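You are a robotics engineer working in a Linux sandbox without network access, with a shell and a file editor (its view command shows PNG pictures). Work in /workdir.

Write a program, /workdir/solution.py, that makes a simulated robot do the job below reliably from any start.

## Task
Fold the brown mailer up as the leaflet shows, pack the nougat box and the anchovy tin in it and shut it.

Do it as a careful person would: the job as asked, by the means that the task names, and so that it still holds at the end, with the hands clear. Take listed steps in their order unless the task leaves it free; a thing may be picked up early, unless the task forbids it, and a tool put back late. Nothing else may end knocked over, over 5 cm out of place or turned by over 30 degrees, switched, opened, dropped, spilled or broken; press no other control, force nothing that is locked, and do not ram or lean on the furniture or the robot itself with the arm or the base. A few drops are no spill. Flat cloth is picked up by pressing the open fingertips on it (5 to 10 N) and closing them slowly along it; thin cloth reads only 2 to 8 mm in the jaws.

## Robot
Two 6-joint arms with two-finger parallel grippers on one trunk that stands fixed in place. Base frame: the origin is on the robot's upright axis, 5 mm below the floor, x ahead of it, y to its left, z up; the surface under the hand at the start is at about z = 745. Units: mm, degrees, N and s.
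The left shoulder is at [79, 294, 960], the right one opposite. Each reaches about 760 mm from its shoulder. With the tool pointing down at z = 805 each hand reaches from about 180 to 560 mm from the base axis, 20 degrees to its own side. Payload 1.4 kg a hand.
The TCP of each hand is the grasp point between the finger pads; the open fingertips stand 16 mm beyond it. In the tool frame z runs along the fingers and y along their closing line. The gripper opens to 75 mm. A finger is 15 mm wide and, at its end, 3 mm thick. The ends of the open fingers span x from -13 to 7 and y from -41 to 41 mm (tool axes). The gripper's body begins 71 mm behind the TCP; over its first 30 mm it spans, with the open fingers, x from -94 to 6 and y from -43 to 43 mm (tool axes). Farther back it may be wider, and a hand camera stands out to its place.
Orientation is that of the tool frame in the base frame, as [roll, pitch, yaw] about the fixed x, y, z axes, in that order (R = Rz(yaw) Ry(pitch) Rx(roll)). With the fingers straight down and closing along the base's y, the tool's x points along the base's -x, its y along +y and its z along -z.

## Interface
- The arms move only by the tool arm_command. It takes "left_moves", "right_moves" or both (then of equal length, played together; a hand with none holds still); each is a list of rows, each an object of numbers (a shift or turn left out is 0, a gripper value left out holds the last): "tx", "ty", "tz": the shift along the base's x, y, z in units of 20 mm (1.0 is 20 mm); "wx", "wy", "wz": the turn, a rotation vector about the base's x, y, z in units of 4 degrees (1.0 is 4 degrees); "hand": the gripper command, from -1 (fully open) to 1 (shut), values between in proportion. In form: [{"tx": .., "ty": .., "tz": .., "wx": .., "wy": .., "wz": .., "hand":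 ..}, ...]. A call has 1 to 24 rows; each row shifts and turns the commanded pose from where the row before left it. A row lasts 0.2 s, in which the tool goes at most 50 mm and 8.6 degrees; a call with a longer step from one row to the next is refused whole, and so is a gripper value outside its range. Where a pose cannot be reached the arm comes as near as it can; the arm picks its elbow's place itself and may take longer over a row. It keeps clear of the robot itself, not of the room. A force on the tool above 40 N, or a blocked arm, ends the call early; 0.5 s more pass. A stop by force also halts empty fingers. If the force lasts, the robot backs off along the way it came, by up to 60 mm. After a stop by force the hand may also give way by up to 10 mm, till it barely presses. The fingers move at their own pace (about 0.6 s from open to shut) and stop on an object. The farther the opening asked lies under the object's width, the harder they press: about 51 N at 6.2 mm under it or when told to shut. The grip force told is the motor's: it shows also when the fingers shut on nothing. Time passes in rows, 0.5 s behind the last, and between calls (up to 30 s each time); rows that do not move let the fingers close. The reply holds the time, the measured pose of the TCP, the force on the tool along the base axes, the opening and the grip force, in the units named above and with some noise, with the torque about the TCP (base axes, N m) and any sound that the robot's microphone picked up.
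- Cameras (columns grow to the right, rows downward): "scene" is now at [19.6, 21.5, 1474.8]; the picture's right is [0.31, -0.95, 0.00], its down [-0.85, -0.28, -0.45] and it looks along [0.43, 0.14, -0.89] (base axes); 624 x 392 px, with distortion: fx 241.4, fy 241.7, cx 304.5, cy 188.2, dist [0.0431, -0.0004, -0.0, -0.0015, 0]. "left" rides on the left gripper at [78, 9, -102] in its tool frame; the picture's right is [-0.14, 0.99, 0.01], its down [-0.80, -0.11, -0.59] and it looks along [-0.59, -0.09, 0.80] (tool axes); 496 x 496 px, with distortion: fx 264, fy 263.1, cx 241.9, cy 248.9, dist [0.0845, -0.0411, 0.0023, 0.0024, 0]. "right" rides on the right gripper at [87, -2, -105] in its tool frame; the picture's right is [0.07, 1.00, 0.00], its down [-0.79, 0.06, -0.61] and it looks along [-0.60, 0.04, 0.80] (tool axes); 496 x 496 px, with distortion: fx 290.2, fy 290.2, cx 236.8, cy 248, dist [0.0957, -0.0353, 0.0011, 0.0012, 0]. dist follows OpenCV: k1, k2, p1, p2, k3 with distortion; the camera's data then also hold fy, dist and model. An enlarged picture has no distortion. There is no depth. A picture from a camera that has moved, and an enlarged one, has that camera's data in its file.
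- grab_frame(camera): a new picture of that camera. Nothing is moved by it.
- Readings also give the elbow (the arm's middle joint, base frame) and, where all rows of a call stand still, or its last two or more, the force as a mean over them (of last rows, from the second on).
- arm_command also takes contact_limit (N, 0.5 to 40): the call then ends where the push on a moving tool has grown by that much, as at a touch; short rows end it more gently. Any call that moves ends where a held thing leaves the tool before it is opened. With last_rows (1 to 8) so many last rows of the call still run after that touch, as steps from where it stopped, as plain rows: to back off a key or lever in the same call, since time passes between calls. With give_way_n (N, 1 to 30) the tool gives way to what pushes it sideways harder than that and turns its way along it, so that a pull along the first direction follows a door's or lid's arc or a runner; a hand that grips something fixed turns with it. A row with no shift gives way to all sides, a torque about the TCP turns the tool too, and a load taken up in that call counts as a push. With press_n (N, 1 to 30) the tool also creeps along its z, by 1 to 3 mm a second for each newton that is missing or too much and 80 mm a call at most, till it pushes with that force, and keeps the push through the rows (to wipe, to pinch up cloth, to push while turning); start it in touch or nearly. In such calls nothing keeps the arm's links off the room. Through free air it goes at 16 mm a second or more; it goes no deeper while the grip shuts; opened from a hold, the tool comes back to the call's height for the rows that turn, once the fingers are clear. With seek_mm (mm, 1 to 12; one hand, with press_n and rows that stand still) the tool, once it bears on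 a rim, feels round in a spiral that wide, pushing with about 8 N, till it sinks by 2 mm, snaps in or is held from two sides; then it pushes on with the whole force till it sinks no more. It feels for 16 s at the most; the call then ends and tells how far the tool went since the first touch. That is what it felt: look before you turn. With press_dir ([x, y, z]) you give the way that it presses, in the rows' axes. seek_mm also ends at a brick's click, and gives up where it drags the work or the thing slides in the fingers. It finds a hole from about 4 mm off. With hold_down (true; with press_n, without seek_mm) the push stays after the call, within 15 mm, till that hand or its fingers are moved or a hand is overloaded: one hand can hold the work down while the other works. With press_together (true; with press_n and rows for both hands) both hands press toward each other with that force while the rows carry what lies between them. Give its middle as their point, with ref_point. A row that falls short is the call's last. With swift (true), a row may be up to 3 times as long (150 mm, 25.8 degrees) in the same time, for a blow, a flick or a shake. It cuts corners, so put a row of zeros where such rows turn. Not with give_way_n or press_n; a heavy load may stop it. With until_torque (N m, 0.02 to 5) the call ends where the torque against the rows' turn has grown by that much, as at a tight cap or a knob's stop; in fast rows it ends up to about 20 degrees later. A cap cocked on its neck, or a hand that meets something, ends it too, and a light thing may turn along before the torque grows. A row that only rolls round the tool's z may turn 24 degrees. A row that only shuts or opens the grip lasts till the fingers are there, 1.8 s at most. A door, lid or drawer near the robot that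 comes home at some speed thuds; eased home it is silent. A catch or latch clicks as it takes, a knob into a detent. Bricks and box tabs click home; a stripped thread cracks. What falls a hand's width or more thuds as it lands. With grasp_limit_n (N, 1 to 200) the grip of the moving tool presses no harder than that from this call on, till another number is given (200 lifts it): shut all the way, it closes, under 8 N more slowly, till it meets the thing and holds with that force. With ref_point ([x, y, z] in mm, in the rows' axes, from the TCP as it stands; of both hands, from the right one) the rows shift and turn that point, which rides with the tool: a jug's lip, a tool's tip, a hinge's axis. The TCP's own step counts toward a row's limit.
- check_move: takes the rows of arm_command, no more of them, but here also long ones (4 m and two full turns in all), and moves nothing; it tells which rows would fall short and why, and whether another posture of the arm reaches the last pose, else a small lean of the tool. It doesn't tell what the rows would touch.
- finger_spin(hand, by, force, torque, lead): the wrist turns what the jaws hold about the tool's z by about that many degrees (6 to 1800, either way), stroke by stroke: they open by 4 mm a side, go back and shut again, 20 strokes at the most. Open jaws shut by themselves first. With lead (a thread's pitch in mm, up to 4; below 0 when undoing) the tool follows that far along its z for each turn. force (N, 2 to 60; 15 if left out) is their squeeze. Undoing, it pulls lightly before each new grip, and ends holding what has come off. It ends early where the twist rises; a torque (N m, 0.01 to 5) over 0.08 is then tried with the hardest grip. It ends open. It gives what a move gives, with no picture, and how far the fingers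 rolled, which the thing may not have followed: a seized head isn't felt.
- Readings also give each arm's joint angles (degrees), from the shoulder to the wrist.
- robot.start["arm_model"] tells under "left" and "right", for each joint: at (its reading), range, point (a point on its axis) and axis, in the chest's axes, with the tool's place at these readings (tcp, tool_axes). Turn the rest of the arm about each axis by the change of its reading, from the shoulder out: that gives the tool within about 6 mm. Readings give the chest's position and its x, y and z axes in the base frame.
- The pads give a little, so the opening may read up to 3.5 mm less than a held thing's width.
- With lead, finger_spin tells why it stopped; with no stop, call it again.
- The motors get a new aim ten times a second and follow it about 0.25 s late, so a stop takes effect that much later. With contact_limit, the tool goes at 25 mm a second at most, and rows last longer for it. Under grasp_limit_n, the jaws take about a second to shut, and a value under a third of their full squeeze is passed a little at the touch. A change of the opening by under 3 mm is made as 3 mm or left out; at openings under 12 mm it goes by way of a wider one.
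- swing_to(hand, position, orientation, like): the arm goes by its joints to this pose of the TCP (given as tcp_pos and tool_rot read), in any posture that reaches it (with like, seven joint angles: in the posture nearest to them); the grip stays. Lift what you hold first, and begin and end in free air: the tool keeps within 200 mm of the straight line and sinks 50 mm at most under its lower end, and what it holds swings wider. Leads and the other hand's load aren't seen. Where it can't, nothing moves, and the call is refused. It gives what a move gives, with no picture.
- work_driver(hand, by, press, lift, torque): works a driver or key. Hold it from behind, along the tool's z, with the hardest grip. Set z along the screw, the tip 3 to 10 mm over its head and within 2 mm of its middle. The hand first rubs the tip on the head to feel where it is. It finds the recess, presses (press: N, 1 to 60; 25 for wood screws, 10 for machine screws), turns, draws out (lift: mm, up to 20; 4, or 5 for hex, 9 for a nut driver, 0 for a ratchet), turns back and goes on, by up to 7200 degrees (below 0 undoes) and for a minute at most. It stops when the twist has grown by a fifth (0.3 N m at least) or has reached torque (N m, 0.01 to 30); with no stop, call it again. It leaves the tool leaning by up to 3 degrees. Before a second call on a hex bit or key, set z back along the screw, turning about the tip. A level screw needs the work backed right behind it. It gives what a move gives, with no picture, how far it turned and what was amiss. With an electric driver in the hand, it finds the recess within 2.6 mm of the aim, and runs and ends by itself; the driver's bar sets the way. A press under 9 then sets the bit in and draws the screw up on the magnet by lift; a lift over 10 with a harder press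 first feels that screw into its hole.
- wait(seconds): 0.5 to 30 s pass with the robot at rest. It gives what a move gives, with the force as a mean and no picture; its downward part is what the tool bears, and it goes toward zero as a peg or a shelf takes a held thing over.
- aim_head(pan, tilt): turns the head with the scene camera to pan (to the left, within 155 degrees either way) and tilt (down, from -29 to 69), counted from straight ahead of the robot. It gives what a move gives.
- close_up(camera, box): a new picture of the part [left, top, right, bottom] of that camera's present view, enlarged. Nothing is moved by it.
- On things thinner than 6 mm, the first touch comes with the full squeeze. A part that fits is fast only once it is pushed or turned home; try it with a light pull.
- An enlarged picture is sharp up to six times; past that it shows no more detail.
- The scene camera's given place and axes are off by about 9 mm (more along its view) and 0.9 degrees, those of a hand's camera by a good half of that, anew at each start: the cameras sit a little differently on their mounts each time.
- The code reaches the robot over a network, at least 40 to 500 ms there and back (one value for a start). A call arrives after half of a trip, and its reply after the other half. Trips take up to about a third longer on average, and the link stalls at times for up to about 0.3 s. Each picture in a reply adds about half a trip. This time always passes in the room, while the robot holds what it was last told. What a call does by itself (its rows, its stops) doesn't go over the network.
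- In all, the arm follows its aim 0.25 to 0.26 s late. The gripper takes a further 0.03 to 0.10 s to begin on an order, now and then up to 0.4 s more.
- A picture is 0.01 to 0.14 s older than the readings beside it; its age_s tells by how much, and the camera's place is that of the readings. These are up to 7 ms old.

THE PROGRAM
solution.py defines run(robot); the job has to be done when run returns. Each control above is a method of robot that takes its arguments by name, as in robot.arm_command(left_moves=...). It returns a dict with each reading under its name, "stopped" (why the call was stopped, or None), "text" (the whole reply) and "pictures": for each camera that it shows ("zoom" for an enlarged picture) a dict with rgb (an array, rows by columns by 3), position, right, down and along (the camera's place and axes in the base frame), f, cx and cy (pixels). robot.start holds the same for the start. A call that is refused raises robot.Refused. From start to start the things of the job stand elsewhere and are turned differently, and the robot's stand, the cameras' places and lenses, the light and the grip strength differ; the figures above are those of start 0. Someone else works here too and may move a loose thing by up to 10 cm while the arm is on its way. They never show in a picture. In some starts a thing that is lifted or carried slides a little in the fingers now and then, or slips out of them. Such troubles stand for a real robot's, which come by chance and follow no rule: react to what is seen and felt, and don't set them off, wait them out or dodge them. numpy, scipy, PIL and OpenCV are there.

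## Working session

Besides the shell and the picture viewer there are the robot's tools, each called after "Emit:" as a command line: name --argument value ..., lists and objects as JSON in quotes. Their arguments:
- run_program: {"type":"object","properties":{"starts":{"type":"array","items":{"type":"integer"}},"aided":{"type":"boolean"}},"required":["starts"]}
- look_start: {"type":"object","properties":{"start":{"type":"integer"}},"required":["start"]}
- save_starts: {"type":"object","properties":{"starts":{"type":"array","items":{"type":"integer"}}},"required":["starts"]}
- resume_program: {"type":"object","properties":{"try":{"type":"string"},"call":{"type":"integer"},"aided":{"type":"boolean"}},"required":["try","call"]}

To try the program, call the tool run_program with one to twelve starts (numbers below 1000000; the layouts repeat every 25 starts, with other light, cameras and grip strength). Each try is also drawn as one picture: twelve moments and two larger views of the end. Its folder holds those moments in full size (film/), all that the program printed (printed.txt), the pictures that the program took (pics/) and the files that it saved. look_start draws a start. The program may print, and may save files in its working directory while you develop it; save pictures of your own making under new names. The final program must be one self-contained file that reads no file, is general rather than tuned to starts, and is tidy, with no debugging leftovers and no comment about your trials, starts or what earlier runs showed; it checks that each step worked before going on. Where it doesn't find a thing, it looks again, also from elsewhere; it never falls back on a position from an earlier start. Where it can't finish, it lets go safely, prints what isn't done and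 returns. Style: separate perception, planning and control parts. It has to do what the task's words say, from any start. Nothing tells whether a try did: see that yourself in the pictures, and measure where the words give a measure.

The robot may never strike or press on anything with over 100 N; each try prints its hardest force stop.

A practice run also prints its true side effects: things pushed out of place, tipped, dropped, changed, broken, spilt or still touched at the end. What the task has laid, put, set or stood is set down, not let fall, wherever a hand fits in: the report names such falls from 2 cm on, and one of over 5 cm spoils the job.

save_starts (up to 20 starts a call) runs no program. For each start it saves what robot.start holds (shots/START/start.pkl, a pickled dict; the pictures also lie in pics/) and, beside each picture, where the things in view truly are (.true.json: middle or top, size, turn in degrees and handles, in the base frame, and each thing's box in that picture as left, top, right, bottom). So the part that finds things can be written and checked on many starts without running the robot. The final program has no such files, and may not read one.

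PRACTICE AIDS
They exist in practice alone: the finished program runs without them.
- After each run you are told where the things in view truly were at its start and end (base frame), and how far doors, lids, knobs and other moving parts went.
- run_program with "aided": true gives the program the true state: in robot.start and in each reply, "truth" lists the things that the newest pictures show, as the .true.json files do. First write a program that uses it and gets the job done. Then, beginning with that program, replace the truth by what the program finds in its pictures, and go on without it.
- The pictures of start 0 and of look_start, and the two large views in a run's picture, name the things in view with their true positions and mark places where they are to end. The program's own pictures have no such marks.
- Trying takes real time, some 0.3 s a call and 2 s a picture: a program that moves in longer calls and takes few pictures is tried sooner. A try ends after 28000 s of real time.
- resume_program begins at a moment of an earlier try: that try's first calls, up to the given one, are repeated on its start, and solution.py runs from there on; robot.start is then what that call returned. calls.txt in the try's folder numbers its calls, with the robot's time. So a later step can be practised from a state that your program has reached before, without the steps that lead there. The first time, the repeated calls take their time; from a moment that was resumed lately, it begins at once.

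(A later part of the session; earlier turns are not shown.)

```bash
cd /workdir && cat src/b_perception.py
```

```text
# ======================================================================================
# Perception
# ======================================================================================

def blur(image, sigma):
    return cv2.GaussianBlur(image, (0, 0), sigma)


def sample(image, pixels):
    pixels = np.float32(pixels)
    return cv2.remap(image, pixels[..., 0], pixels[..., 1], cv2.INTER_LINEAR)


def fill(image, polygons, value):
    for polygon in polygons:
        cv2.fillPoly(image, [np.int32(np.clip(polygon, -4000, 4000) * 16)], value, shift=4)
    return image


def grow(mask, radius):
    return cv2.dilate(np.uint8(mask), cv2.getStructuringElement(cv2.MORPH_ELLIPSE, (2 * radius + 1,) * 2)) > 0


def tint(rgb, first, second):
    """How much stronger one colour is than another, whatever the brightness."""
    return np.log((rgb[..., first] + 8) / (rgb[..., second] + 8))


@dataclass
class View:
    """A picture without distortion, and the camera's place and axes."""
    rgb: np.ndarray
    K: np.ndarray
    p: np.ndarray
    R: np.ndarray

    @classmethod
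    def of(cls, picture):
        K = np.array([[picture["f"], 0, picture["cx"]], [0, picture.get("fy", picture["f"]), picture["cy"]], [0, 0, 1]])
        rgb = np.float32(picture["rgb"])
        if "dist" in picture:
            rgb = cv2.undistort(rgb, K, vec(*picture["dist"]))
        axes = np.column_stack([picture[key] for key in ("right", "down", "along")])
        return cls(rgb, K, vec(*picture["position"]), Rotation.from_matrix(axes).as_matrix())

    def remounted(self, mount):
        """The same picture with the camera shifted and turned in its own axes."""
        return replace(self, p=self.p + self.R @ mount[:3], R=self.R @ rot(mount[3:]))

    def on_arm(self, model, q):
        """A hand camera's picture with the camera where the arm's model puts it."""
        (p0, R0), (tip, R) = forward(model.hand, q), model.pose(q)
        return replace(self, p=tip + R @ ((self.p - p0) @ R0 - FINGERTIP), R=R @ R0.T @ self.R).remounted(model.mount)

    def mount_of(self, other):
        return np.r_[(other.p - self.p) @ self.R, rotvec(self.R.T @ other.R)]

    def project(self, points):
        rays = (points - self.p) @ self.R @ self.K.T
        return rays[..., :2] / np.maximum(rays[..., 2:], 1e-3)

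    def on_level(self, height):
        """The point at this height that each pixel sees."""
        v, u = np.indices(self.rgb.shape[:2])
        rays = np.dstack([u, v, np.ones_like(u)]) @ (self.R @ np.linalg.inv(self.K)).T
        return self.p + rays * (height - self.p[2]) / np.minimum(rays[..., 2:], -0.01)

    def shows(self, pixels, margin=4):
        return np.all((pixels > margin) & (pixels < vec(*self.rgb.shape[1::-1]) - 1 - margin), axis=-1)


@dataclass
class Grid:
    """A raster on a level plane. Its columns run along x and its rows along y."""
    centre: np.ndarray
    extent: tuple
    cell: float

    def __post_init__(self):
        x, y = (np.arange(-int(side / 2 / self.cell), int(side / 2 / self.cell) + 1) * self.cell for side in self.extent)
        self.points = self.centre + x[None, :, None] * X + y[:, None, None] * Y

    def pixels(self, points):
        return (points - self.points[0, 0])[..., :2] / self.cell

    def mask(self, polygons):
        return fill(np.zeros(self.points.shape[:2], np.uint8), map(self.pixels, polygons), 1) > 0

    def picture(self, view, image=None):
        return sample(view.rgb if image is None else image, view.project(self.points))


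# --- Finding things by shape and colour

def match_shape(grid, image, shape, rim, yaws, allowed=True):
    """The contrast, place and turn at which a shape is most above the rim round it."""
    size = 2 * (max(np.linalg.norm(polygon, axis=1).max() for polygon in shape) + rim + grid.cell)
    stamp, best = Grid(np.zeros(3), (size, size), grid.cell), (-np.inf,)
    for yaw in yaws:
        inside = stamp.mask([polygon @ rot(yaw * Z).T for polygon in shape])
        around = grow(inside, int(round(rim / grid.cell))) & ~inside
        contrast = allowed * cv2.filter2D(image, -1, np.float32(inside / inside.sum() - around / around.sum()))
        index = np.unravel_index(contrast.argmax(), contrast.shape)
        if contrast[index] > best[0]:
            best = (contrast[index], grid.points[index], yaw)
    return best


def find_blank(view, height):
    grid = Grid(vec(480, 0, height), (900, 1400), 5)
    contrast, centre, yaw = match_shape(grid, tint(grid.picture(view), 0, 2), [panel.outline for panel in PANELS.values()],
                                        20, range(-180, 180, 4))
    return Mailer(centre, yaw) if contrast > 0.15 else None


def find_packet(view, name, around, extent, cell, table=None):
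    """Looks for a packet that stands at the height of a point and within some extent round it."""
    ware = WARES[name]
    grid = Grid(around + ware.size[2] * Z, extent, cell)
    allowed = view.shows(view.project(grid.points), 10) & (table is None or table.support(grid.points) > -10)
    image = tint(grid.picture(view), *ware.channels)
    image = np.tanh(np.maximum(image - np.median(image[allowed]) - 0.05, 0) / 0.4)
    yaw = match_shape(grid, image, ware.marks, 5, range(0, 180, 4), allowed)[2]
    contrast, top, yaw = match_shape(grid, image, ware.marks, 5, range(yaw - 3, yaw + 4), allowed)
    find_packet.contrast = contrast
    if contrast < 0.5 / cell:
        return None
    for _ in range(2):
        top, yaw = fit_label(view, ware, top, yaw)
    return Packet(name, top - ware.size[2] * Z, yaw)


def fit_label(view, ware, top, yaw):
    """Shifts and turns a packet a little, till its own sides and its label's lie on edges in the picture."""
    patch, shifts = Grid(np.zeros(3), (190, 80), 0.5), np.arange(-14, 14.1, 0.5)
    scales = 1 + ware.variation * np.linspace(-1, 1, 25)[:, None]

    def fit(turn):
        R = rot(turn * Z)
        colour = blur(np.log(sample(view.rgb, view.project(top + patch.points @ R.T)) + 25), 1.2)
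        strength, shift = 0, np.zeros(3)
        for axis in (0, 1):
            steps = np.tanh(np.linalg.norm(np.gradient(colour, axis=1 - axis), axis=2) / 0.15)
            within = abs(patch.points[..., 1 - axis]) < ware.label[1 - axis] / 2
            profile = (steps * within).sum(axis=axis) / within.sum(axis=axis)
            places = np.unique(patch.points[..., axis])
            sides = np.outer((-0.5, 0.5), (ware.label[axis], ware.size[axis])).reshape(4, 1, 1) * scales
            fits = np.log(np.interp(shifts + sides, places, profile) + 0.05).sum(axis=0).max(axis=0)
            strength, shift[axis] = strength + fits.max(), shifts[fits.argmax()]
        return strength, top + R @ shift, turn

    return max(map(fit, yaw + np.arange(-2, 3)), key=lambda result: result[0])[1:]


class Table:
    """The speckled top: how far it reaches, and what stands on it or beside it."""

    def __init__(self, views, mailer):
        self.height = mailer.centre[2] - CARD / 2
        self.grid = grid = Grid(vec(470, 0, self.height), (780, 1400), 5)
        speckle, brown = np.zeros((2, *grid.points.shape[:2]), np.float32)
        for view in views:
            light = view.rgb.mean(axis=2)
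            shown = view.shows(view.project(grid.points))
            speckle[shown] = grid.picture(view, ndimage.median_filter(blur(abs(blur(light, 1) - blur(light, 2.5)), 1), 13))[shown]
            brown[shown] = grid.picture(view, tint(blur(view.rgb, 2), 0, 2))[shown]
        blank = grow(grid.mask(mailer.outlines()), 3)
        ring = grow(blank, 6) & ~blank
        level = speckle / np.median(speckle[ring])
        bare = (level > 0.5) & (level < 2.3) & (abs(brown - np.median(brown[ring])) < 0.13)
        parts, _ = ndimage.label(grow(~grow(~(bare | blank), 4), 4))
        self.open = parts == np.bincount(parts[blank]).argmax()
        hull = cv2.convexHull(np.argwhere(grow(~grow(~self.open | blank, 3), 3))[:, ::-1].astype(np.int32))
        self.top = fill(np.zeros(blank.shape, np.uint8), [hull], 1) > 0
        self.depth = self.signed_distance(self.top)
        self.clear_of([])

    def signed_distance(self, mask):
        return self.grid.cell * np.float32(ndimage.distance_transform_edt(mask) - ndimage.distance_transform_edt(~mask))

    def clear_of(self, packets):
        """Takes all that is not open table, save these packets and the air in front of the table, for an obstacle."""
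        self.open |= grow(self.grid.mask([packet.rim for packet in packets]), 5)
        in_front = np.cumsum(self.depth > 40, axis=1) == 0
        in_front &= ~in_front[:, -1:] & (self.grid.points[..., 0] > 110)
        self.distance = self.signed_distance(~grow(~grow(self.open | in_front, 6), 6))

    def lookup(self, image, points):
        return ndimage.map_coordinates(image, self.grid.pixels(np.atleast_2d(points)).T[::-1], order=1, mode="nearest").T

    def support(self, points):
        """How far points lie inside the table's edge."""
        return self.lookup(self.depth, points)

    def room(self, points):
        """How far points lie from the nearest obstacle."""
        return self.lookup(self.distance, points)


# --- The mailer's edges in a picture

class Blank:
    """Points along the panels' outlines, and a raster that tells which panel lies where."""
    grid = Grid(vec(0, 80, 0), (470, 420), 0.5)

    def __init__(self):
        self.labels = np.full(self.grid.points.shape[:2], -1, np.int32)
        rows = []
        for index, panel in enumerate(PANELS.values()):
            self.labels[self.grid.mask([panel.outline])] = index
            for a, b in zip(panel.outline, np.roll(panel.outline, -1, 0)):
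                count = int(np.linalg.norm(b - a) / 4.5)
                rows += [(index, a + (i + 0.5) / count * (b - a), np.cross(unit(b - a), Z)) for i in range(count)]
        self.panel, self.point, self.normal = map(np.array, zip(*rows))
        neighbour = self.label_at(self.point + 0.8 * self.normal)
        self.crease = np.where(neighbour < 0, 0, np.maximum(neighbour, self.panel))  # 0 for a cut edge
        self.carries = np.array([[name in carried_by(crease) for crease in CREASES] for name in PANELS])

    def label_at(self, points):
        x, y = np.moveaxis(np.clip(self.grid.pixels(points) + 0.5, 0, vec(*self.labels.shape[::-1]) - 1).astype(int), -1, 0)
        return self.labels[y, x]


BLANK = Blank()
PLATFORM_SHADE = 215  # up to this x the robot's own platform hides the table from the head


@dataclass
class Edges:
    """Points on the mailer's visible edges."""
    panel: np.ndarray
    point: np.ndarray
    pixel: np.ndarray
    across: np.ndarray  # the direction across the edge in the picture, away from the panel
    gain: np.ndarray  # pixels in that direction for each mm along x, y and z
    length: np.ndarray
    fluted: np.ndarray  # the cut through the card's flutes is seen
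    outer: np.ndarray  # there is no card beyond it

    @property
    def share(self):
        """The lengths, shared out where several edges fall on one line in the picture."""
        pairs = cKDTree(self.pixel).query_pairs(9, output_type="ndarray")
        i, j = np.r_[pairs, pairs[:, ::-1]].T
        apart = self.pixel[j] - self.pixel[i]
        near = (1 - np.linalg.norm(apart, axis=1) / 9) * np.exp(-(np.sum(apart * self.across[i], axis=1) / 4.5) ** 2)
        return self.length / np.maximum(1, (self.length + np.bincount(i, near * self.length[j], len(self.length))) / 9)


class CardPicture:
    """What a view shows of brown card, and how well a state of the mailer fits that."""

    def __init__(self, view, mailer, table=None):
        self.view = view
        rgb = blur(view.rgb, 1.0)
        brown = tint(blur(rgb, 1.5), 0, 2)
        near = grow(self.silhouette(mailer), 30) & (rgb.max(axis=2) > 30)
        split = brown[near].mean()
        for _ in range(4):
            split = (np.median(brown[near & (brown <= split)]) + np.median(brown[near & (brown >= split)])) / 2
        grey = np.median(rgb[near & (brown <= split)], axis=0)
        warmth = rgb[..., 0] - rgb[..., 2] * grey[0] / grey[2]
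        warmth /= np.median(warmth[near & (brown >= split)])
        light = blur(view.rgb[..., 0] + view.rgb[..., 1], 0.6)
        zigzag = np.sqrt(np.maximum(cv2.cornerMinEigenVal(light / np.median(light[near & (brown >= split)]), 3), 0))
        self.card, self.screened = np.float32(brown > split - 0.05), np.zeros_like(brown)
        if table:
            below = view.on_level(table.height)
            self.card[(table.support(below) < 0) | (table.room(below) < 0)] = 0.5
            self.screened[below[..., 0] < PLATFORM_SHADE] = 1
        on_card = np.clip(4 * blur(warmth, 2), 0, 1)
        shading = np.gradient(np.log(blur(light, 0.9) + 40))[::-1]
        self.features = [*np.gradient(warmth)[::-1], *(on_card * feature for feature in (*shading, blur(zigzag, 1.2)))]

    def silhouette(self, mailer):
        outlines = [self.view.project(outline) for outline in mailer.outlines()]
        return fill(np.zeros(self.view.rgb.shape[:2], np.uint8), outlines, 1)

    def edges(self, mailer, silhouette=None):
        view, own = self.view, BLANK.panel
        R, t = map(np.array, zip(*mailer.placements().values()))
        middle = np.einsum("nij,nj->ni", R[own], BLANK.point) + t[own]
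        outward = np.einsum("nij,nj->ni", R[own], BLANK.normal)
        sight = (view.p - middle) / np.linalg.norm(view.p - middle, axis=1, keepdims=True)
        face = np.sign(np.sum(R[own, :, 2] * sight, axis=1))
        bend = face * vec(0, *(mailer.angles[name] for name in CREASES))[BLANK.crease]
        cut_seen = (BLANK.crease == 0) * np.sum(outward * sight, axis=1)
        fluted = (cut_seen > 0.55) & (abs(BLANK.normal[:, 1]) > 0.8)
        lit_cut = (cut_seen > 0) * np.clip(1.5 * outward[:, 2], 0, 1)
        point = middle + CARD / 2 * ((face * np.where(fluted, 0, 1 - 2 * lit_cut))[:, None] * R[own, :, 2]
                                     - np.clip(bend / 90, -0.7, 1)[:, None] * outward)
        pixel = view.project(point)
        along = view.project(point + np.cross(R[own, :, 2], outward)) - pixel
        length = np.linalg.norm(along, axis=1) + 1e-9
        across = along[:, ::-1] * (1, -1) / length[:, None]
        across *= np.sign(np.sum(across * (view.project(point + outward) - pixel), axis=1))[:, None]
        rows = view.K @ view.R.T
        gain = (across @ rows[:2] - np.sum(across * pixel, axis=1)[:, None] * rows[2]) / ((point - view.p) @ rows[2])[:, None]

        eye, local = (view.p - t)[:, None] @ R, (point + 4 * sight - t[:, None]) @ R
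        index, hidden = np.arange(len(R))[:, None], np.zeros(len(own), bool)
        for level in (-CARD / 2, CARD / 2):
            share = (eye[..., 2] - level) / (eye[..., 2] - local[..., 2] + 1e-9)
            hit = BLANK.label_at(eye + share[..., None] * (local - eye)) == index
            hidden |= np.any(hit & (share > 0) & (share < 1) & (index != own), axis=0)
        keep = ~hidden & view.shows(pixel) & ((BLANK.crease == 0) | (abs(bend) > 35))
        silhouette = self.silhouette(mailer) if silhouette is None else silhouette
        beyond = sample(silhouette, pixel[:, None] + vec(3.5, 6)[:, None] * across[:, None])
        slit = (BLANK.crease == 0) & (abs(BLANK.point[:, 1]) < 58) & (abs(BLANK.point[:, 1]) > 55) & beyond.any(axis=1)
        keep &= (fluted | ~slit) & (sample(self.screened, pixel[None])[0] == 0)
        return Edges(*(a[keep] for a in (own, point, pixel, across, gain, 4.5 * length, fluted, ~beyond.any(axis=1))))

    def response(self, edges, offsets):
        """How much the picture looks like each edge, at these offsets across it. A clear edge gives 1 or more."""
        pixels = edges.pixel[:, None] + offsets[:, None] * edges.across[:, None]
        values = np.dstack([sample(feature, pixels) for feature in self.features])
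        drop = -np.sum(values[..., :2] * edges.across[:, None], axis=2)
        step = abs(np.sum(values[..., 2:4] * edges.across[:, None], axis=2))
        return np.where(edges.fluted[:, None], values[..., 4] / 0.07, np.where(edges.outer[:, None], drop / 0.1, step / 0.06))

    def locate(self, edges, reach):
        """The offset of the best match for each edge, and a weight for it."""
        offsets = np.arange(-reach - 1, reach + 1.1, 0.5)
        response = self.response(edges, offsets)
        best = np.argmax(response * (1 - 0.5 * (offsets / (reach + 1)) ** 2), axis=1)
        inner = np.clip(best, 1, len(offsets) - 2)
        a, b, c = (response[np.arange(len(best)), inner + i] for i in (-1, 0, 1))
        fraction = np.clip(0.25 * (a - c) / np.minimum(a - 2 * b + c, -1e-6), -0.7, 0.7)
        return offsets[inner] + fraction, (best == inner) * np.clip(1.5 * b - 0.5, 0, 1) * np.where(edges.outer | edges.fluted, 1, 0.3)

    def support(self, edges):
        return np.clip(self.response(edges, vec(-1.4, 0, 1.4)).max(axis=1), 0, 1)

    def score(self, mailer):
        """The length of the edges that the picture bears out, and the card that the silhouette covers."""
        silhouette = self.silhouette(mailer)
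        edges = self.edges(mailer, silhouette)
        covered = cv2.countNonZero(silhouette) * (2 * cv2.mean(self.card, silhouette)[0] - 1)
        return np.sum(edges.share * (self.support(edges) - 0.6)) + covered / 12


def robust_step(slopes, offsets, weights, scale, spreads, errors):
    """The step that best explains the offsets, without straying from a guess by many times its spread."""
    step = np.zeros(len(spreads))
    for narrowing in (4, 2, 1, 1, 1):
        trust = weights / ((narrowing * scale) ** 2 + (offsets - slopes @ step) ** 2) / 10
        information = slopes.T @ (trust[:, None] * slopes)
        step = np.linalg.solve(information + np.diag(spreads ** -2.0), slopes.T @ (trust * offsets) - errors / spreads ** 2)
    return step, information


def locate_camera(view, mailer, reaches=(40, 30, 20, 12, 7, 4, 2, 2)):
    """The view with the camera where the mailer's edges put it, how well they fix it, and the share that fits."""
    picture = CardPicture(view, mailer)
    for reach in reaches:
        now, edges = picture.view, picture.edges(mailer)
        slopes = -np.c_[edges.gain @ now.R, np.radians(np.cross(edges.point - now.p, edges.gain)) @ now.R]
        step, information = robust_step(slopes, *picture.locate(edges, reach), reach / 6, np.repeat([30.0, 4.0], 3), view.mount_of(now))
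        picture.view = now.remounted(step)
    return picture.view, information, picture.support(picture.edges(mailer)).mean()


def refine(picture, guess, locked=()):
    """Moves the mailer and its creases onto the edges in the pictures."""
    def values(mailer):
        return vec(*mailer.centre[:2], mailer.yaw, *(mailer.angles[name] for name in CREASES))

    mailer = guess
    spreads = vec(20, 20, 10, *(0.5 if name in locked else 8 for name in CREASES))
    for reach in (10, 6, 4, 2.5, 2):
        placed, edges = mailer.placements(), picture.edges(mailer)
        axes = np.array([placed[name][0] @ PANELS[name].axis for name in CREASES])
        hinges = np.array([placed[name][0] @ PANELS[name].crease + placed[name][1] for name in CREASES])
        moment = np.radians(np.cross(edges.point - mailer.centre, edges.gain))
        folds = moment @ axes.T + edges.gain @ np.radians(np.cross(hinges - mailer.centre, axes)).T
        slopes = np.c_[edges.gain[:, :2], moment[:, 2], folds * BLANK.carries[edges.panel]]
        step, _ = robust_step(slopes, *picture.locate(edges, reach), reach / 5, spreads, values(mailer) - values(guess))
        x, y, yaw, *angles = values(mailer) + step
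        mailer = Mailer(vec(x, y, guess.centre[2]), yaw, dict(zip(CREASES, angles)))
    return mailer


def slid_onto_card(picture, guess):
    """The guess, slid and turned over the table to where its silhouette best covers the card."""
    view, fits = picture.view, []
    card = cv2.resize(picture.card, None, fx=0.25, fy=0.25, interpolation=cv2.INTER_AREA)
    card = cv2.copyMakeBorder(card, 36, 36, 36, 36, cv2.BORDER_CONSTANT, value=0.5)
    slopes = (view.project(guess.centre + [X, Y]) - view.project(guess.centre)).T
    for turn in range(-40, 41, 4):
        turned = replace(guess, yaw=guess.yaw + turn)
        inside = picture.silhouette(turned)[2::4, 2::4]
        _, fit, _, place = cv2.minMaxLoc(cv2.matchTemplate(card - 0.5, np.float32(2.0 * inside - grow(inside, 4)), cv2.TM_CCORR))
        fits.append((fit, replace(turned, centre=guess.centre + vec(*np.linalg.solve(slopes, 4 * (vec(*place) - 36)), 0))))
    return max(fits, key=lambda pair: pair[0])[1]


def other_folds(mailer, crease):
    """Series of states with one crease at other angles. In the second the next panel keeps its direction."""
    following = [name for name in CREASES if PANELS[name].parent == crease and PANELS[name].axis @ PANELS[crease].axis > 0.9]
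    for counter in [[]] + [following] * len(following):
        states = [mailer.folded({crease: angle, **{name: mailer.angles[name] + mailer.angles[crease] - angle for name in counter}})
                  for angle in range(-90, 150, 4)]
        yield [state for state in states if np.vstack(state.outlines())[:, 2].min() > mailer.centre[2] - 12]


def track(picture, guesses, moved=(), locked=()):
    """The state of the mailer that best fits the picture, and the share of its edges that are borne out."""
    def merit(mailer):
        return picture.score(mailer) - min(sum(abs(mailer.angles[name] - guess.angles[name]) for name in CREASES) for guess in guesses) / 2

    best = max((refine(picture, start, locked) for guess in guesses for start in (guess, slid_onto_card(picture, guess))), key=merit)
    for _ in range(3):
        before = merit(best)
        for index, crease in enumerate(CREASES):
            edges = picture.edges(best)
            own = BLANK.carries[edges.panel, index]
            doubtful = np.sum((edges.length * (0.75 - picture.support(edges)))[own]) > 0
            if crease in moved or doubtful and crease not in locked:
                starts = [max(states, key=merit) for states in other_folds(best, crease) if states]
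                best = max([best] + [refine(picture, start, locked) for start in starts], key=merit)
        if merit(best) < before + 15:
            break
    edges = picture.edges(best)
    return best, np.average(picture.support(edges), weights=edges.length)


# --- Calibration

def calibrate(model, sightings, blank):
    """The arm's model that best explains its camera's pictures of the flat blank, and each picture's misfit."""
    spreads = np.repeat([3, 20, 1.5, 6, 0.6], [6, 3, 4, 3, 3])
    slack = np.diag(np.repeat([1.0, 0.2], 3) ** 2)
    fixes = []
    for view, q in sightings:
        located, information, support = locate_camera(view.on_arm(model, q), blank)
        if support > 0.45:
            covariance = np.linalg.inv(information + 1e-6 * np.eye(6)) + slack
            fixes.append((view, q, located, np.linalg.inv(np.linalg.cholesky(covariance))))

    def model_of(x):
        return ArmModel(model.hand, *np.split(x * spreads, (6, 9, 13)))

    def errors(x):
        trial = model_of(x)
        return np.concatenate([x] + [weigh @ located.mount_of(view.on_arm(trial, q)) for view, q, located, weigh in fixes])

    fit = least_squares(errors, np.r_[model.offsets, model.shift, model.flex, model.mount] / spreads, loss="soft_l1", f_scale=2, max_nfev=10)
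    return model_of(fit.x), np.sqrt(np.mean(fit.fun[len(spreads):].reshape(-1, 6) ** 2, axis=1))


class Eyes:
    """Takes pictures and gives them the cameras' true places."""

    def __init__(self, body):
        self.body, self.mount, self.frame = body, np.zeros(6), None

    def aim(self, pan=5, tilt=62):
        self.body.call("aim_head", pan=pan, tilt=tilt)

    def whole(self):
        self.frame = View.of(self.body.call("grab_frame", camera="scene")["pictures"]["scene"])
        return self.frame.remounted(self.mount)

    def zoom(self, points, margin=30):
        pixels = self.frame.remounted(self.mount).project(np.reshape(points, (-1, 1, 3)) + rectangle(2 * margin, 2 * margin))
        size = vec(*self.frame.rgb.shape[1::-1])
        box = np.r_[np.clip(pixels.min(axis=(0, 1)), 0, size - 40), np.clip(pixels.max(axis=(0, 1)), 40, size)]
        return View.of(self.body.call("close_up", camera="scene", box=box.tolist())["pictures"]["zoom"]).remounted(self.mount)

    def sighting(self, arm):
        self.body.wait(0.5)
        return View.of(self.body.call("grab_frame", camera=arm.hand)["pictures"][arm.hand]), arm.joints

    def from_hand(self, arm):
        view, q = self.sighting(arm)
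        return view.on_arm(arm.model, q)

    def level_on(self, guess):
        """Corrects the head camera's tilt by the flat blank. Gives the blank's place, or None if it doesn't fit."""
        view = self.zoom(np.vstack(guess.outlines()))
        located, _, support = locate_camera(view, guess)
        if support < 0.7:
            return None
        turn = rotvec(view.R @ located.R.T)[2]
        self.mount = self.frame.mount_of(replace(view, R=rot(turn * Z) @ located.R))
        return Mailer(view.p + rot(turn * Z) @ (guess.centre - located.p), guess.yaw + turn)
```

```bash
cd /workdir && cat dev/lib.py dev/v.py dev/feas.py dev/leafc.py dev/t4.py; ls dev runs | tr '\n' ' '
```

```text
import sys,glob,pickle,time,os
sys.path.insert(0,'/workdir/dev'); from mont import mont
for _f in sorted(glob.glob('/workdir/src/*.py')): exec(compile(open(_f).read(),_f,'exec'))
np.set_printoptions(precision=1, suppress=True, linewidth=220)
def load(d):
    L=pickle.load(open(d+'/log.pkl','rb'))
    for e in L:
        if 'pic' in e and e['pic']['rgb'].ndim<3: e['pic']['rgb']=cv2.imdecode(e['pic']['rgb'],1)
    return L
def logs(r): return {int(d.split('start')[-1]):load(d) for d in sorted(glob.glob(f'/workdir/runs/{r}*'))}
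def log(r,s): return load(f'/workdir/runs/{int(r):03d}_start{s}')
def revive(o):
    if isinstance(o,tuple): c=globals()[o[1]]; x=c.__new__(c); x.__dict__.update(revive(o[2])); return x
    if isinstance(o,dict): return {k:revive(v) for k,v in o.items()}
    return [revive(v) for v in o] if isinstance(o,list) else o
def state(L,k=-1):
    import zlib
    return revive(pickle.loads(zlib.decompress([e for e in L if 'job' in e][k]['job'][1])))
def pics(L): return {e['pic']['tag']:e for e in L if 'pic' in e}
def truth(L):
    T={}
    for e in L:
        for t in e.get('truth') or []: T[t['name'].replace('brown mailer ','').replace(' flap','')]=t
    return T
def true_mailer(T,old=None,z=None):
    m=T['brown mailer']; M=Mailer(vec(*m['centre'][:2],z or (m['centre'][2]+sum(m['foot_top_z']))/3),m['yaw'],dict(old.angles) if old else dict.fromkeys(CREASES,0.))
    for n in CREASES:
        if n in T: M.angles[n]=T[n]['now']
    return M
def draw(pic,M,k=1):
    im=cv2.resize(np.uint8(pic.view.rgb.clip(0,255)),None,fx=k,fy=k,interpolation=cv2.INTER_CUBIC); e=pic.edges(M); s=pic.support(e)
    for u,f,o,w in zip(e.pixel,e.fluted,e.outer,s): cv2.circle(im,tuple(np.int32(((u+.5)*k-.5)*16).tolist()),16,(255,0,0) if w<.5 else (0,255,255) if f else (0,255,0) if o else (255,255,255),-1,shift=4)
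    return im
def short(k): return ''.join(w[0] for w in k.split())
def jq(e,h): return inverse(h,vec(*e[h+'_tcp_pos']),Rotation.from_euler('xyz',e[h+'_tool_rot'],degrees=True).as_matrix())
def show(L,I,h):
    for i in I:
        e=L[i-1]
        if h+'_tcp_pos' in e: q=jq(e,h); print(i,e['call'][:5],e['time_s'],vec(*e[h+'_tcp_pos']).round(),q.round(),'F',e[h+'_ft_force'],'w',e[h+'_grip_width'],e[h+'_grip_force'],'motor',hand_bulges(h,q)[0].round(),e.get('heard') or '')
# python3 dev/v.py run starts regex cols scale
exec(open('/workdir/dev/lib.py').read()); import re
ims=[];lab=[]
for s in sys.argv[2].split(','):
    for e in log(sys.argv[1],s):
        if 'pic' in e and re.search(sys.argv[3],f"{e['step']}:"+e['pic']['tag']):
            im=e['pic']['rgb']
            if 'fit' in e and len(sys.argv)>6: M=Mailer(**e['fit']); im=draw(CardPicture(View.of(e['pic']).remounted(e['mount']),M),M)
            ims.append(im if e['pic']['cam']=='scene' else im[::-1,::-1][108:]); lab.append(s+' '+e['pic']['tag'])
mont(ims,int(sys.argv[4]),labels=lab,scale=float(sys.argv[5]))
exec(open('/workdir/dev/lib.py').read())
HAND=[(x,y,-88,19) for x in(-78,-54,-30,-6) for y in(-26,0,26)]+[(-44,0,z,30) for z in(-120,-150,-180)]+[(82,0,-130,20),(40,0,-130,10)]
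H=np.array(HAND,float); RAD=np.r_[H[:,3],38,35,40]
def spheres(h,q):
    p,R,J=arm_chain(h,q); R4=rot([0,0,q[0]])@rot([0,q[1]+q[2]+q[3]-180,0])
    return np.vstack([p+(H[:,:3]+[0,0,16])@R.T,J[4][0]+R4@[73,0,-10],J[4][0]+R4@[30,0,0],J[3][0]])
class FB(Body):
    def __init__(s):
        s.readings={}
        for h in SIDE: s.put(h,READY[h],DOWN); s.readings[h+'_grip_width']=75; s.readings[h+'_grip_force']=0
        s.arms={h:Arm(s,h) for h in SIDE}; s.gap=99; s.margin=(99,); s.pts=[]
    def put(s,h,p,R): s.readings[h+'_tcp_pos']=p; s.readings[h+'_tool_rot']=Rotation.from_matrix(R).as_euler('xyz',degrees=True)
    def call(s,*a,**k): pass
    def move(s,plans,**k):
        for a,ways in plans.items():
            for w in ways:
                g=a.goal; p=g.p if w.p is None else w.p; a.aim=q=a.reach(p,g.R if w.R is None else w.R); s.put(a.hand,*forward(a.hand,q))
                if w.width is not None: s.readings[a.hand+'_grip_width']=max(55 if k.get('grasp_limit_n',99)<15 else 3,w.width)
                m=np.minimum(q-JOINT_LOW,JOINT_HIGH-q)
                if w.speed<35: s.margin=min(s.margin,(m.min(),a.hand[0]+str(m.argmin())))
                s.pts.append(spheres(a.hand,q))
                if len(plans)==1: s.gap=min(s.gap,(np.linalg.norm(s.pts[-1][:,None]-spheres(OTHER[a.hand],s.arms[OTHER[a.hand]].aim),axis=2)-RAD[:,None]-RAD).min())
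Hands.note=Hands.trace=lambda *a,**k:None
def mk(x,y,yaw,ang={}):
    j=Hands(FB()); j.body.clicks=0; j.mailer=Mailer(vec(x,y,742),yaw).folded(ang); return j
W={'front wall':88,'back wall':88,'lid':-35}
OPS={'A':[('p',{},lambda j:j.pry_up(j.left,'front wall',15,along=35)),('f',{},lambda j:j.push_front_wall()),('t',{},lambda j:j.pry_up(j.left,'tuck',26)),
  ('l',{'tuck':26},lambda j:j.raise_back_wall()),('s',W,lambda j:j.shift(j.mailer))],
 'B':[('s',W,lambda j:j.shift(j.mailer))]+[o for s in SIDE for o in[('e',{**W,**{n:-35 for n in PANELS if 'ear' in n}},lambda j,s=s:j.fold_ears(s,('front','back'))),('r',W,lambda j,s=s:j.roll_side(s)),('w',W,lambda j,s=s:j.fold_wing(s))]],
 'C':[('s',W,lambda j:j.shift(j.mailer)),('t',W,lambda j:j.fold_tuck()),('c',{**W,'lid':-59,'tuck':67},lambda j:j.shut())]}
def test(st,x,y,yaw):
    out=''
    for n,ang,f in OPS[st]:
        j=mk(x,y,yaw,ang)
        try:
            f(j); b=j.body
            if b.margin[0]<5: out+=n+b.margin[1][1]
            elif b.gap<4: out+=n+'g'
        except Trouble: out+=n+'!'
    return out or '.'
if __name__=='__main__':
    st=sys.argv[1]
    for yaw in eval(sys.argv[2]):
        Ys=eval(sys.argv[4]); print(st,'yaw',yaw,list(Ys))
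        for x in eval(sys.argv[3]): print(x,' '.join('%-8s'%test(st,x,y,yaw) for y in Ys))
import sys; sys.argv=['x']; __name__='x'
exec(open('/workdir/dev/feas.py').read()); import json
def leaf(s):
    for f in glob.glob(f'/workdir/shots/{s}/pics/*.true.json'):
        J=json.load(open(f)); J=J if isinstance(J,list) else J.get('things',J)
        for t in J:
            if t['name']=='mailer leaflet': return t
LF={s:leaf(s) for s in range(25)}
for s,L in {**logs("056"),**logs("059"),**logs("057")}.items(): LF[s%25]=truth(L).get('mailer leaflet') or LF[s%25]
def dist(t,P):
    R=rot((t['yaw']+90)*Z)@rot(27*Y); d=abs((P-t["centre"]+29*heading(t["yaw"]+90))@R)-(2,210,149); return np.linalg.norm(np.maximum(d,0),axis=-1)
def clear(st,x,y,yaw,S):
    out={s:(999,) for s in S}
    for n,ang,f in OPS[st]:
        j=mk(x,y,yaw,ang)
        try: f(j)
        except Trouble: n+='!'
        for s in S: d=(dist(LF[s],np.array(j.body.pts))-RAD).min(0); out[s]=min(out[s],(d.min(),n+str(d.argmin())))
    return ' '.join('%d:%.0f%s'%(s,*v) for s,v in out.items() if v[0]<30)
exec(open('dev/lib.py').read())
ims=[]; models=[ArmModel(h) for h in SIDE]
print([ArmModel(h).joints(vec(290, 420 * SIDE[h], 1110), tilted(h, 0, 60, 25)) for h in SIDE])
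for s,L in logs('056').items():
    T=truth(L); P=pics(L); v=View.of(P['scene']['pic']); G=true_mailer(T); t0=time.time()
    z=View.of(P['blank']['pic']); mt=z.mount_of(locate_camera(z,G)[0]); tb=Table([View.of(P[k]['pic']).remounted(mt) for k in('tr','tl')],G)
    K={n:Packet(n,vec(*T[n]['centre'][:2],tb.height),T[n]['yaw']) for n in WARES}; tb.clear_of(K.values()); S=Stations(tb,G); room=workspace(tb,G,S); o=f"{s} {[x.centre[:2].astype(int).tolist() for x in vars(S).values()]}"
    im=tb.grid.picture(v.remounted(mt)); im[tb.distance<0]=im[tb.distance<0]*.6+(90,0,0); im[abs(room)<6]=(0,255,0)
    for n in WARES:
        p=K[n]; w0=choose_grasp(models,tb,p,p)[0]; o+=f' | {w0:.0f}'
        if tb.lookup(room,p.rim).min()<5:
            for k,place in enumerate(parking_places(tb,room,p,[x for x in K.values() if x.name!=n])):
                if choose_grasp(models,tb,p,place)[0]>min(5,w0-3): K[n]=place; im[tb.grid.mask([place.rim])]=(255,255,0); o+=f' #{k} {place.foot[:2]} room {tb.lookup(room,place.rim).min():.0f}'; break
            else: o+=' NONE'
        w,g=choose_grasp(models,tb,K[n],Packet(n,S.packing.centre+18*Z,0)); o+=f' pack {w:.0f} {g.hand} {g.pitch}'
    print(o,'%.1f'%(time.time()-t0)); ims.append(np.uint8(im).transpose(1,0,2)[::-1,::-1].copy())
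mont(ims,4,scale=1.3)
dev: all0.png all1.png an1.py an2.py an3.py an4.py an5.py an6.py an7.py an8.py b.sh base0.py blank.png cal.pkl calls.py ctl0.py dry.py dry2.py ed.py exp feas.py flat0.py geo.py harness.py harness_old.py kin0.py leaf.png leafc.py lib.py m.png mont.py rect.py summ.py t1.py t2.py t3.py t4.py top.py top2.py v.py  runs: 003_start1 004_start12 005_start0 005_start12 005_start16 006_start16 007_start16 008_start16 009_start16 010_start16 011_start16 012_start16 013_start12 013_start3 014_start16 015_start16 016_start16 017_start16 018_start16 019_start16 020_start16 021_start16 022_start16 023_start16 024_start16 025_start16 026_start16 027_start16 028_start16 029_start16 030_start16 031_start16 032_start16 033_start16 034_start16 035_start16 036_start16 037_start16 038_start16 039_start16 040_start16 041_start16 042_start16 043_start16 044_start16 045_start16 046_start16 047_start16 048_start16 049_start16 050_start16 051_start16 052_start16 053_start16 054_start16 055_start16 056_start26 056_start27 056_start28 056_start29 056_start30 056_start31 056_start32 056_start35 056_start37 056_start38 056_start40 056_start43 057_start26 057_start29 058_start26 059_start26 059_start29 059_start30 059_start31 059_start38 059_start43 
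```

```bash
cd /workdir && sed -n '/== 3/,$p' runs/059_start43/out.txt | cut -c1-200 | head -70
```

```text
== 3 raise the front wall #242 t417 cpu14
. stroke 65.5 10.9 #248 t437 l e[-5 -2 -1] F[0 0 -24] w65.0 | 448 95 -8 fw=15
. stroke 65.0 7.0 #254 t453 l e[-5 -3 -1] F[0 0 -24] w59.6 | 448 95 -8 fw=24
LOOK #259 t465 q1.00 448 97 -8 (+0 +0 -0 -0) fw=9(8)
. pushed #282 t505 r e[4 -24 -20] F[-1 13 -6] w0.0 | 456 102 -4 tilt8 bw=8 fw=75 lfe=-2 low=2 rfe=-2 row=2
LOOK #287 t518 q0.98 459 99 -4 (+3 +1 -6 -0) tilt6 fw=46(41) bw=-5(6) lfe=3(0) lbe=-7(1) low=-6(0) rfe=6 rwt=6 riw=5
. pushed #313 t563 r e[-1 -2 1] F[0 5 -11] w0.0 | 457 97 -4 bw=6 fw=160 lfe=-76 low=-0 rfe=-76 row=-0
LOOK #318 t575 q0.95 461 99 -4 (+4 +2 -7 -0) tilt7 fw=101(96) bw=-6(6) lfe=-46(-43) lbe=-9(1) low=-11(0) rfe=-35
== 4 raise the back wall #319 t577 cpu17
. stroke 54.6 11.9 #324 t595 l e[-3 3 -1] F[0 0 -24] w54.0 | 457 98 -4 tilt7 fw=96 t=14
. stroke 54.3 9.1 #330 t611 l e[-4 3 -2] F[0 0 -24] w53.5 | 457 99 -4 tilt7 t=25
. stroke 52.9 7.7 #336 t628 l e[-3 3 -2] F[0 0 -24] w51.5 | 457 100 -4 tilt7 t=45
LOOK #341 t639 q0.94 461 102 -4 (+4 +3 -6 -0) tilt6 bw=-6(6) t=23(20) lbe=-9(1) low=-12(0)
NOTE 345 ['stopped in row 6 (left hand): the force on the tool passed its limit at 40 N (the readings are from after the stop); the commanded pose is now the measured one'] ['lift_lid', 'take']
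TROUBLE a move was cut short: stopped in row 6 (left hand): the force on the tool passed its limit at 40 N (the readings are from after the stop); the commanded pose is now the measured one
NOTE 350 ['right hand out of reach, approached as far as the arm can: row 2 (row 2: the arm is stretched; short by 6.0 mm and 0.0 degrees)'] ['withdraw', 'rest']
NOTE 351 ['right hand out of reach, approached as far as the arm can: row 1 (row 1: the arm is stretched; short by 16.0 mm and 3.0 degrees)'] ['achieve', 'withdraw']
NOTE 352 ['right hand out of reach, approached as far as the arm can: row 1 (row 1: the arm is stretched; short by 10.0 mm and 1.0 degrees)'] ['achieve', 'withdraw']
LOOK #353 t672 q0.95 460 101 -4 (+3 +2 -3 -0) tilt3 fw=98(95) bw=-5(4) rfe=-39(-43)
NOTE 354 ['right hand out of reach, approached as far as the arm can: row 2 (row 2: the arm is stretched; short by 7.0 mm and 2.0 degrees)'] ['hold_base', 'press']
TROUBLE a move was cut short: out of reach
NOTE 357 ['right hand out of reach, approached as far as the arm can: row 1 (row 1: the arm is stretched; short by 19.0 mm and 3.0 degrees)'] ['achieve', 'withdraw']
NOTE 358 ['right hand out of reach, approached as far as the arm can: row 1 (row 1: the arm is stretched; short by 13.0 mm and 2.0 degrees)'] ['achieve', 'withdraw']
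NOTE 359 ['right hand out of reach, approached as far as the arm can: row 1 (row 1: the arm is stretched; short by 11.0 mm and 2.0 degrees)'] ['achieve', 'withdraw']
LOOK #360 t683 q0.96 460 101 -4 (+3 +2 -3 -0) tilt3 bw=-4(4)
. lifted #371 t720 l e[4 2 1] F[0 0 0] w40.3 | 454 94 -4 bw=43 lfe=-43 rfe=-43 t=1
. pushed #393 t751 l e[3 12 -11] F[-1 -2 4] w0.0 | 450 65 -10 bw=63
NOTE 397 ["right hand out of reach, approached as far as the arm can: row 5 (row 5: the arm can't take that pose from this posture; short by 4.0 mm and 1.0 degrees)"] ['achieve', 'rest']
TROUBLE a move was cut short: out of reach
NOTE 401 ["right hand out of reach, approached as far as the arm can: row 1 (row 1: the arm can't take that pose from this posture; short by 8.0 mm and 1.0 degrees)"] ['achieve', 'withdraw']
NOTE 402 ['right hand out of reach, approached as far as the arm can: row 1 (row 1: the arm is stretched; short by 13.0 mm and 2.0 degrees)'] ['achieve', 'withdraw']
NOTE 403 ['right hand out of reach, approached as far as the arm can: row 2 (row 2: the arm is stretched; short by 9.0 mm and 1.0 degrees)'] ['achieve', 'withdraw']
LOOK #404 t774 q0.88 450 68 -10 (-1 +1 -0 +0) fw=94 bw=48(46) l=-4(-0) t=7(0) lbe=1 low=1 lwt=-1 llw=-0
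. pushed #426 t815 l e[7 17 -14] F[-3 -1 4] w0.0 | 444 39 -19 bw=66
LOOK #432 t830 q0.88 445 42 -19 (-1 +1 -0 +0) bw=52(49)
. pushed #459 t877 l e[10 32 -16] F[-3 -3 -3] w0.0 | 443 33 -20 fw=90
LOOK #464 t890 q0.89 443 35 -20 (-0 +2 -0 -0) fw=90 bw=58(55)
EXC Trouble('a move was cut short: out of reach') ['raise_back_wall:1789', 'achieve:1594']
```

```bash
cd /workdir && for s in 26 30; do echo; echo "## $s"; sed -n '/== 5/,$p' runs/059_start$s/out.txt | cut -c1-170 | head -42; done
```

```text
## 26
== 5 fold in the ears #359 t577 cpu23
LOOK #365 t598 q0.98 419 44 -89 (+3 -3 -2 -1) bw=76 t=-4
. pushed #393 t634 l e[-3 1 1] F[0 -1 -2] w0.0 | 416 47 -88 bw=75 fw=89 lbe=-9 lfe=149 l=-36 rbe=-9
. pushed #418 t663 l e[1 0 0] F[0 -1 -1] w0.0 | 416 48 -88 lbe=146 lfe=87
LOOK #423 t674 q0.99 419 44 -89 (+3 -4 -2 -1) fw=88 lfe=88 lbe=84
. pushed #454 t713 r e[-1 -1 -2] F[0 1 -2] w0.0 | 419 47 -87 lbe=84 rfe=151
. pushed #479 t743 r e[1 -1 -1] F[0 0 0] w0.0 | 419 47 -87 rbe=146 rfe=89
LOOK #484 t754 q0.99 421 43 -88 (+2 -4 -2 -1) rfe=89 rbe=85
== 6 roll in the right side #485 t756 cpu25
. turned #489 t769 r e[1 1 2] F[0 0 0] w2.5 | 420 48 -87 bw=86 rbe=89
LOOK #492 t776 q0.99 423 44 -88 (+3 -4 -2 -1) bw=82
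. turned #496 t790 r e[1 2 2] F[0 0 0] w2.5 | 422 49 -88
LOOK #499 t796 q0.99 424 45 -88 (+2 -4 -2 -0)
. turned #503 t810 r e[1 2 2] F[0 0 0] w2.5 | 424 51 -89
LOOK #506 t817 q0.99 427 47 -89 (+3 -4 -2 -0)
TROUBLE it did not take
LOOK #507 t817 q0.99 427 47 -89 (+3 -4 -2 -0)
. turned #511 t831 r e[1 2 3] F[0 0 0] w2.5 | 426 53 -89
LOOK #514 t838 q0.99 429 49 -90 (+3 -4 -2 -1)
. turned #518 t852 r e[0 1 3] F[0 0 0] w2.5 | 427 54 -90
LOOK #521 t858 q0.99 430 50 -90 (+3 -4 -2 -0)
. turned #525 t872 r e[0 2 3] F[0 0 0] w2.5 | 431 56 -91
LOOK #528 t879 q0.99 434 53 -91 (+3 -3 -2 -0)
TROUBLE it did not take
LOOK #529 t879 q0.99 434 53 -91 (+3 -3 -2 -0) rlw=9(0)
. turned #533 t893 r e[1 2 3] F[0 0 0] w2.5 | 433 57 -91
LOOK #536 t900 q0.99 436 53 -91 (+3 -4 -2 -0) rlw=10(0)
. turned #540 t914 r e[1 1 4] F[0 0 0] w2.5 | 438 59 -92
LOOK #543 t920 q0.99 440 55 -93 (+2 -4 -2 -1) rlw=10(0)
. turned #547 t934 r e[1 0 2] F[0 0 0] w2.5 | 439 59 -93
LOOK #550 t940 q0.99 441 55 -93 (+2 -4 -2 -0) rlw=9(0)
TROUBLE it did not take
LOOK #551 t940 q0.99 441 55 -93 (+2 -4 -2 -0) rlw=9(0)
EXC Trouble('it did not take') ['<lambda>:1570', 'roll_in:1805', 'achieve:1594']

## 30
== 5 fold in the ears #382 t589 cpu25
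LOOK #388 t610 q0.95 438 2 -89 (+3 -6 +0 -1) bw=82 t=-5
. pushed #416 t645 l e[-2 2 0] F[1 1 0] w0.0 | 435 8 -88 bw=80 fw=91 lbe=-38 lfe=146 l=-45 rbe=-38
. pushed #444 t677 l e[1 1 0] F[0 0 1] w0.0 | 435 7 -89 lbe=150 lfe=86
LOOK #449 t688 q0.96 438 1 -89 (+3 -7 +0 +0) fw=89 lfe=87 lbe=87
. pushed #477 t724 r e[-2 -1 2] F[-1 0 0] w0.0 | 436 7 -89 fw=87 lbe=87 rfe=147
. pushed #505 t757 r e[1 -2 -1] F[0 0 0] w0.0 | 436 7 -88 rbe=143 rfe=86
LOOK #510 t767 q0.98 438 1 -89 (+2 -6 +0 -1) fw=86 rfe=87 rbe=83
== 6 roll in the right side #511 t769 cpu28
. turned #515 t783 r e[2 1 2] F[0 0 0] w2.3 | 437 5 -89 bw=87 rbe=89
LOOK #518 t789 q0.98 440 -1 -89 (+3 -6 +0 -0) bw=88
. clamped #521 t798 l e[-2 -1 0] F[0 0 0] w2.3 | 438 2 -89 lbe=90 lfe=90 rbe=83
. outer #528 t819 r e[1 0 1] F[0 1 0] w0.0 | 437 8 -90 lbe=92 lfe=92 rbe=88 rfe=88 row=79
. over #541 t832 r e[-3 4 1] F[-1 0 -4] w46.4 | 435 10 -91 lfe=94 rbe=90 rfe=90 riw=16 row=90 rwt=99
. down #547 t836 r e[0 0 -2] F[0 -1 -3] w46.4 | 435 10 -91 riw=50
NOTE 550 ['stopped in row 1 (right hand): the held thing left the tool; the commanded pose is now the measured one'] ['operation', 'roll_side']
TROUBLE a move was cut short: stopped in row 1 (right hand): the held thing left the tool; the commanded pose is now the measured one
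LOOK #556 t855 q0.93 447 -9 -91 (+4 -7 +0 -1) bw=86(84) rfe=24(86) row=116(52) rwt=-77(56) riw=-44(58)
. clamped #559 t867 l e[31 -15 35] F[0 0 0] w2.3 | 474 -34 -73 bw=82 lbe=73 lfe=85 rbe=83 riw=58
. outer #563 t877 r e[-3 5 3] F[0 1 0] w0.0 | 480 -35 -70 tilt1 fw=91 lbe=70 rfe=87 row=50 rwt=56
. over #576 t890 r e[3 0 1] F[0 0 -1] w46.0 | 484 -35 -68 lbe=68
. down #582 t894 r e[3 -2 23] F[-2 1 -8] w46.7 | 485 -35 -67
. shut #587 t899 r e[23 11 23] F[-5 -1 -6] w27.0 | 501 -35 -58 lbe=58
. squeezed #589 t902 r e[23 11 23] F[-5 -1 -6] w26.6 | 501 -35 -58
. free #591 t906 r e[25 1 -3] F[0 0 0] w31.2 | 490 -52 -60 tilt14 bw=90 fw=71 low=6 rfe=86
LOOK #594 t913 q0.91 482 -46 -61 (+2 -6 +0 -0) fw=75 bw=85(83) lbe=70 rfe=15(86) row=110(50) rwt=-77(56) riw=-47(58)
. turned #598 t932 r e[10 4 14] F[0 0 0] w2.3 | 454 20 -60 tilt11 bw=82 fw=77 lbe=70 rfe=67 riw=46 row=-0 rwt=44
LOOK #601 t939 q0.91 460 13 -60 (+3 -6 +0 -1) llw=-9(-1) rfe=2(67) row=93(13) rwt=-79(46) riw=-25(46)
. turned #605 t957 r e[3 1 3] F[0 0 0] w2.3 | 455 16 -56 tilt1 fw=88 low=0 rfe=87 row=14 rwt=46
LOOK #608 t964 q0.91 458 11 -57 (+3 -5 +0 -1) fw=87(88) llw=-10(-1) rfe=1(84) row=93(14) rwt=-79(46) riw=-25(46)
. clamped #611 t976 l e[31 -16 35] F[0 0 0] w0.0 | 455 16 -56 rfe=84
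TROUBLE the right hand cannot reach [ 566. -153.  786.]
LOOK #615 t986 q0.91 458 11 -57 (+3 -5 +0 -1) llw=-11(-1) rfe=1(84) row=93(14) rwt=-79(46) riw=-25(46)
EXC Trouble('the right hand cannot reach [ 566. -153.  786.]') ['<lambda>:1570', 'roll_in:1805', 'achieve:1594']
```

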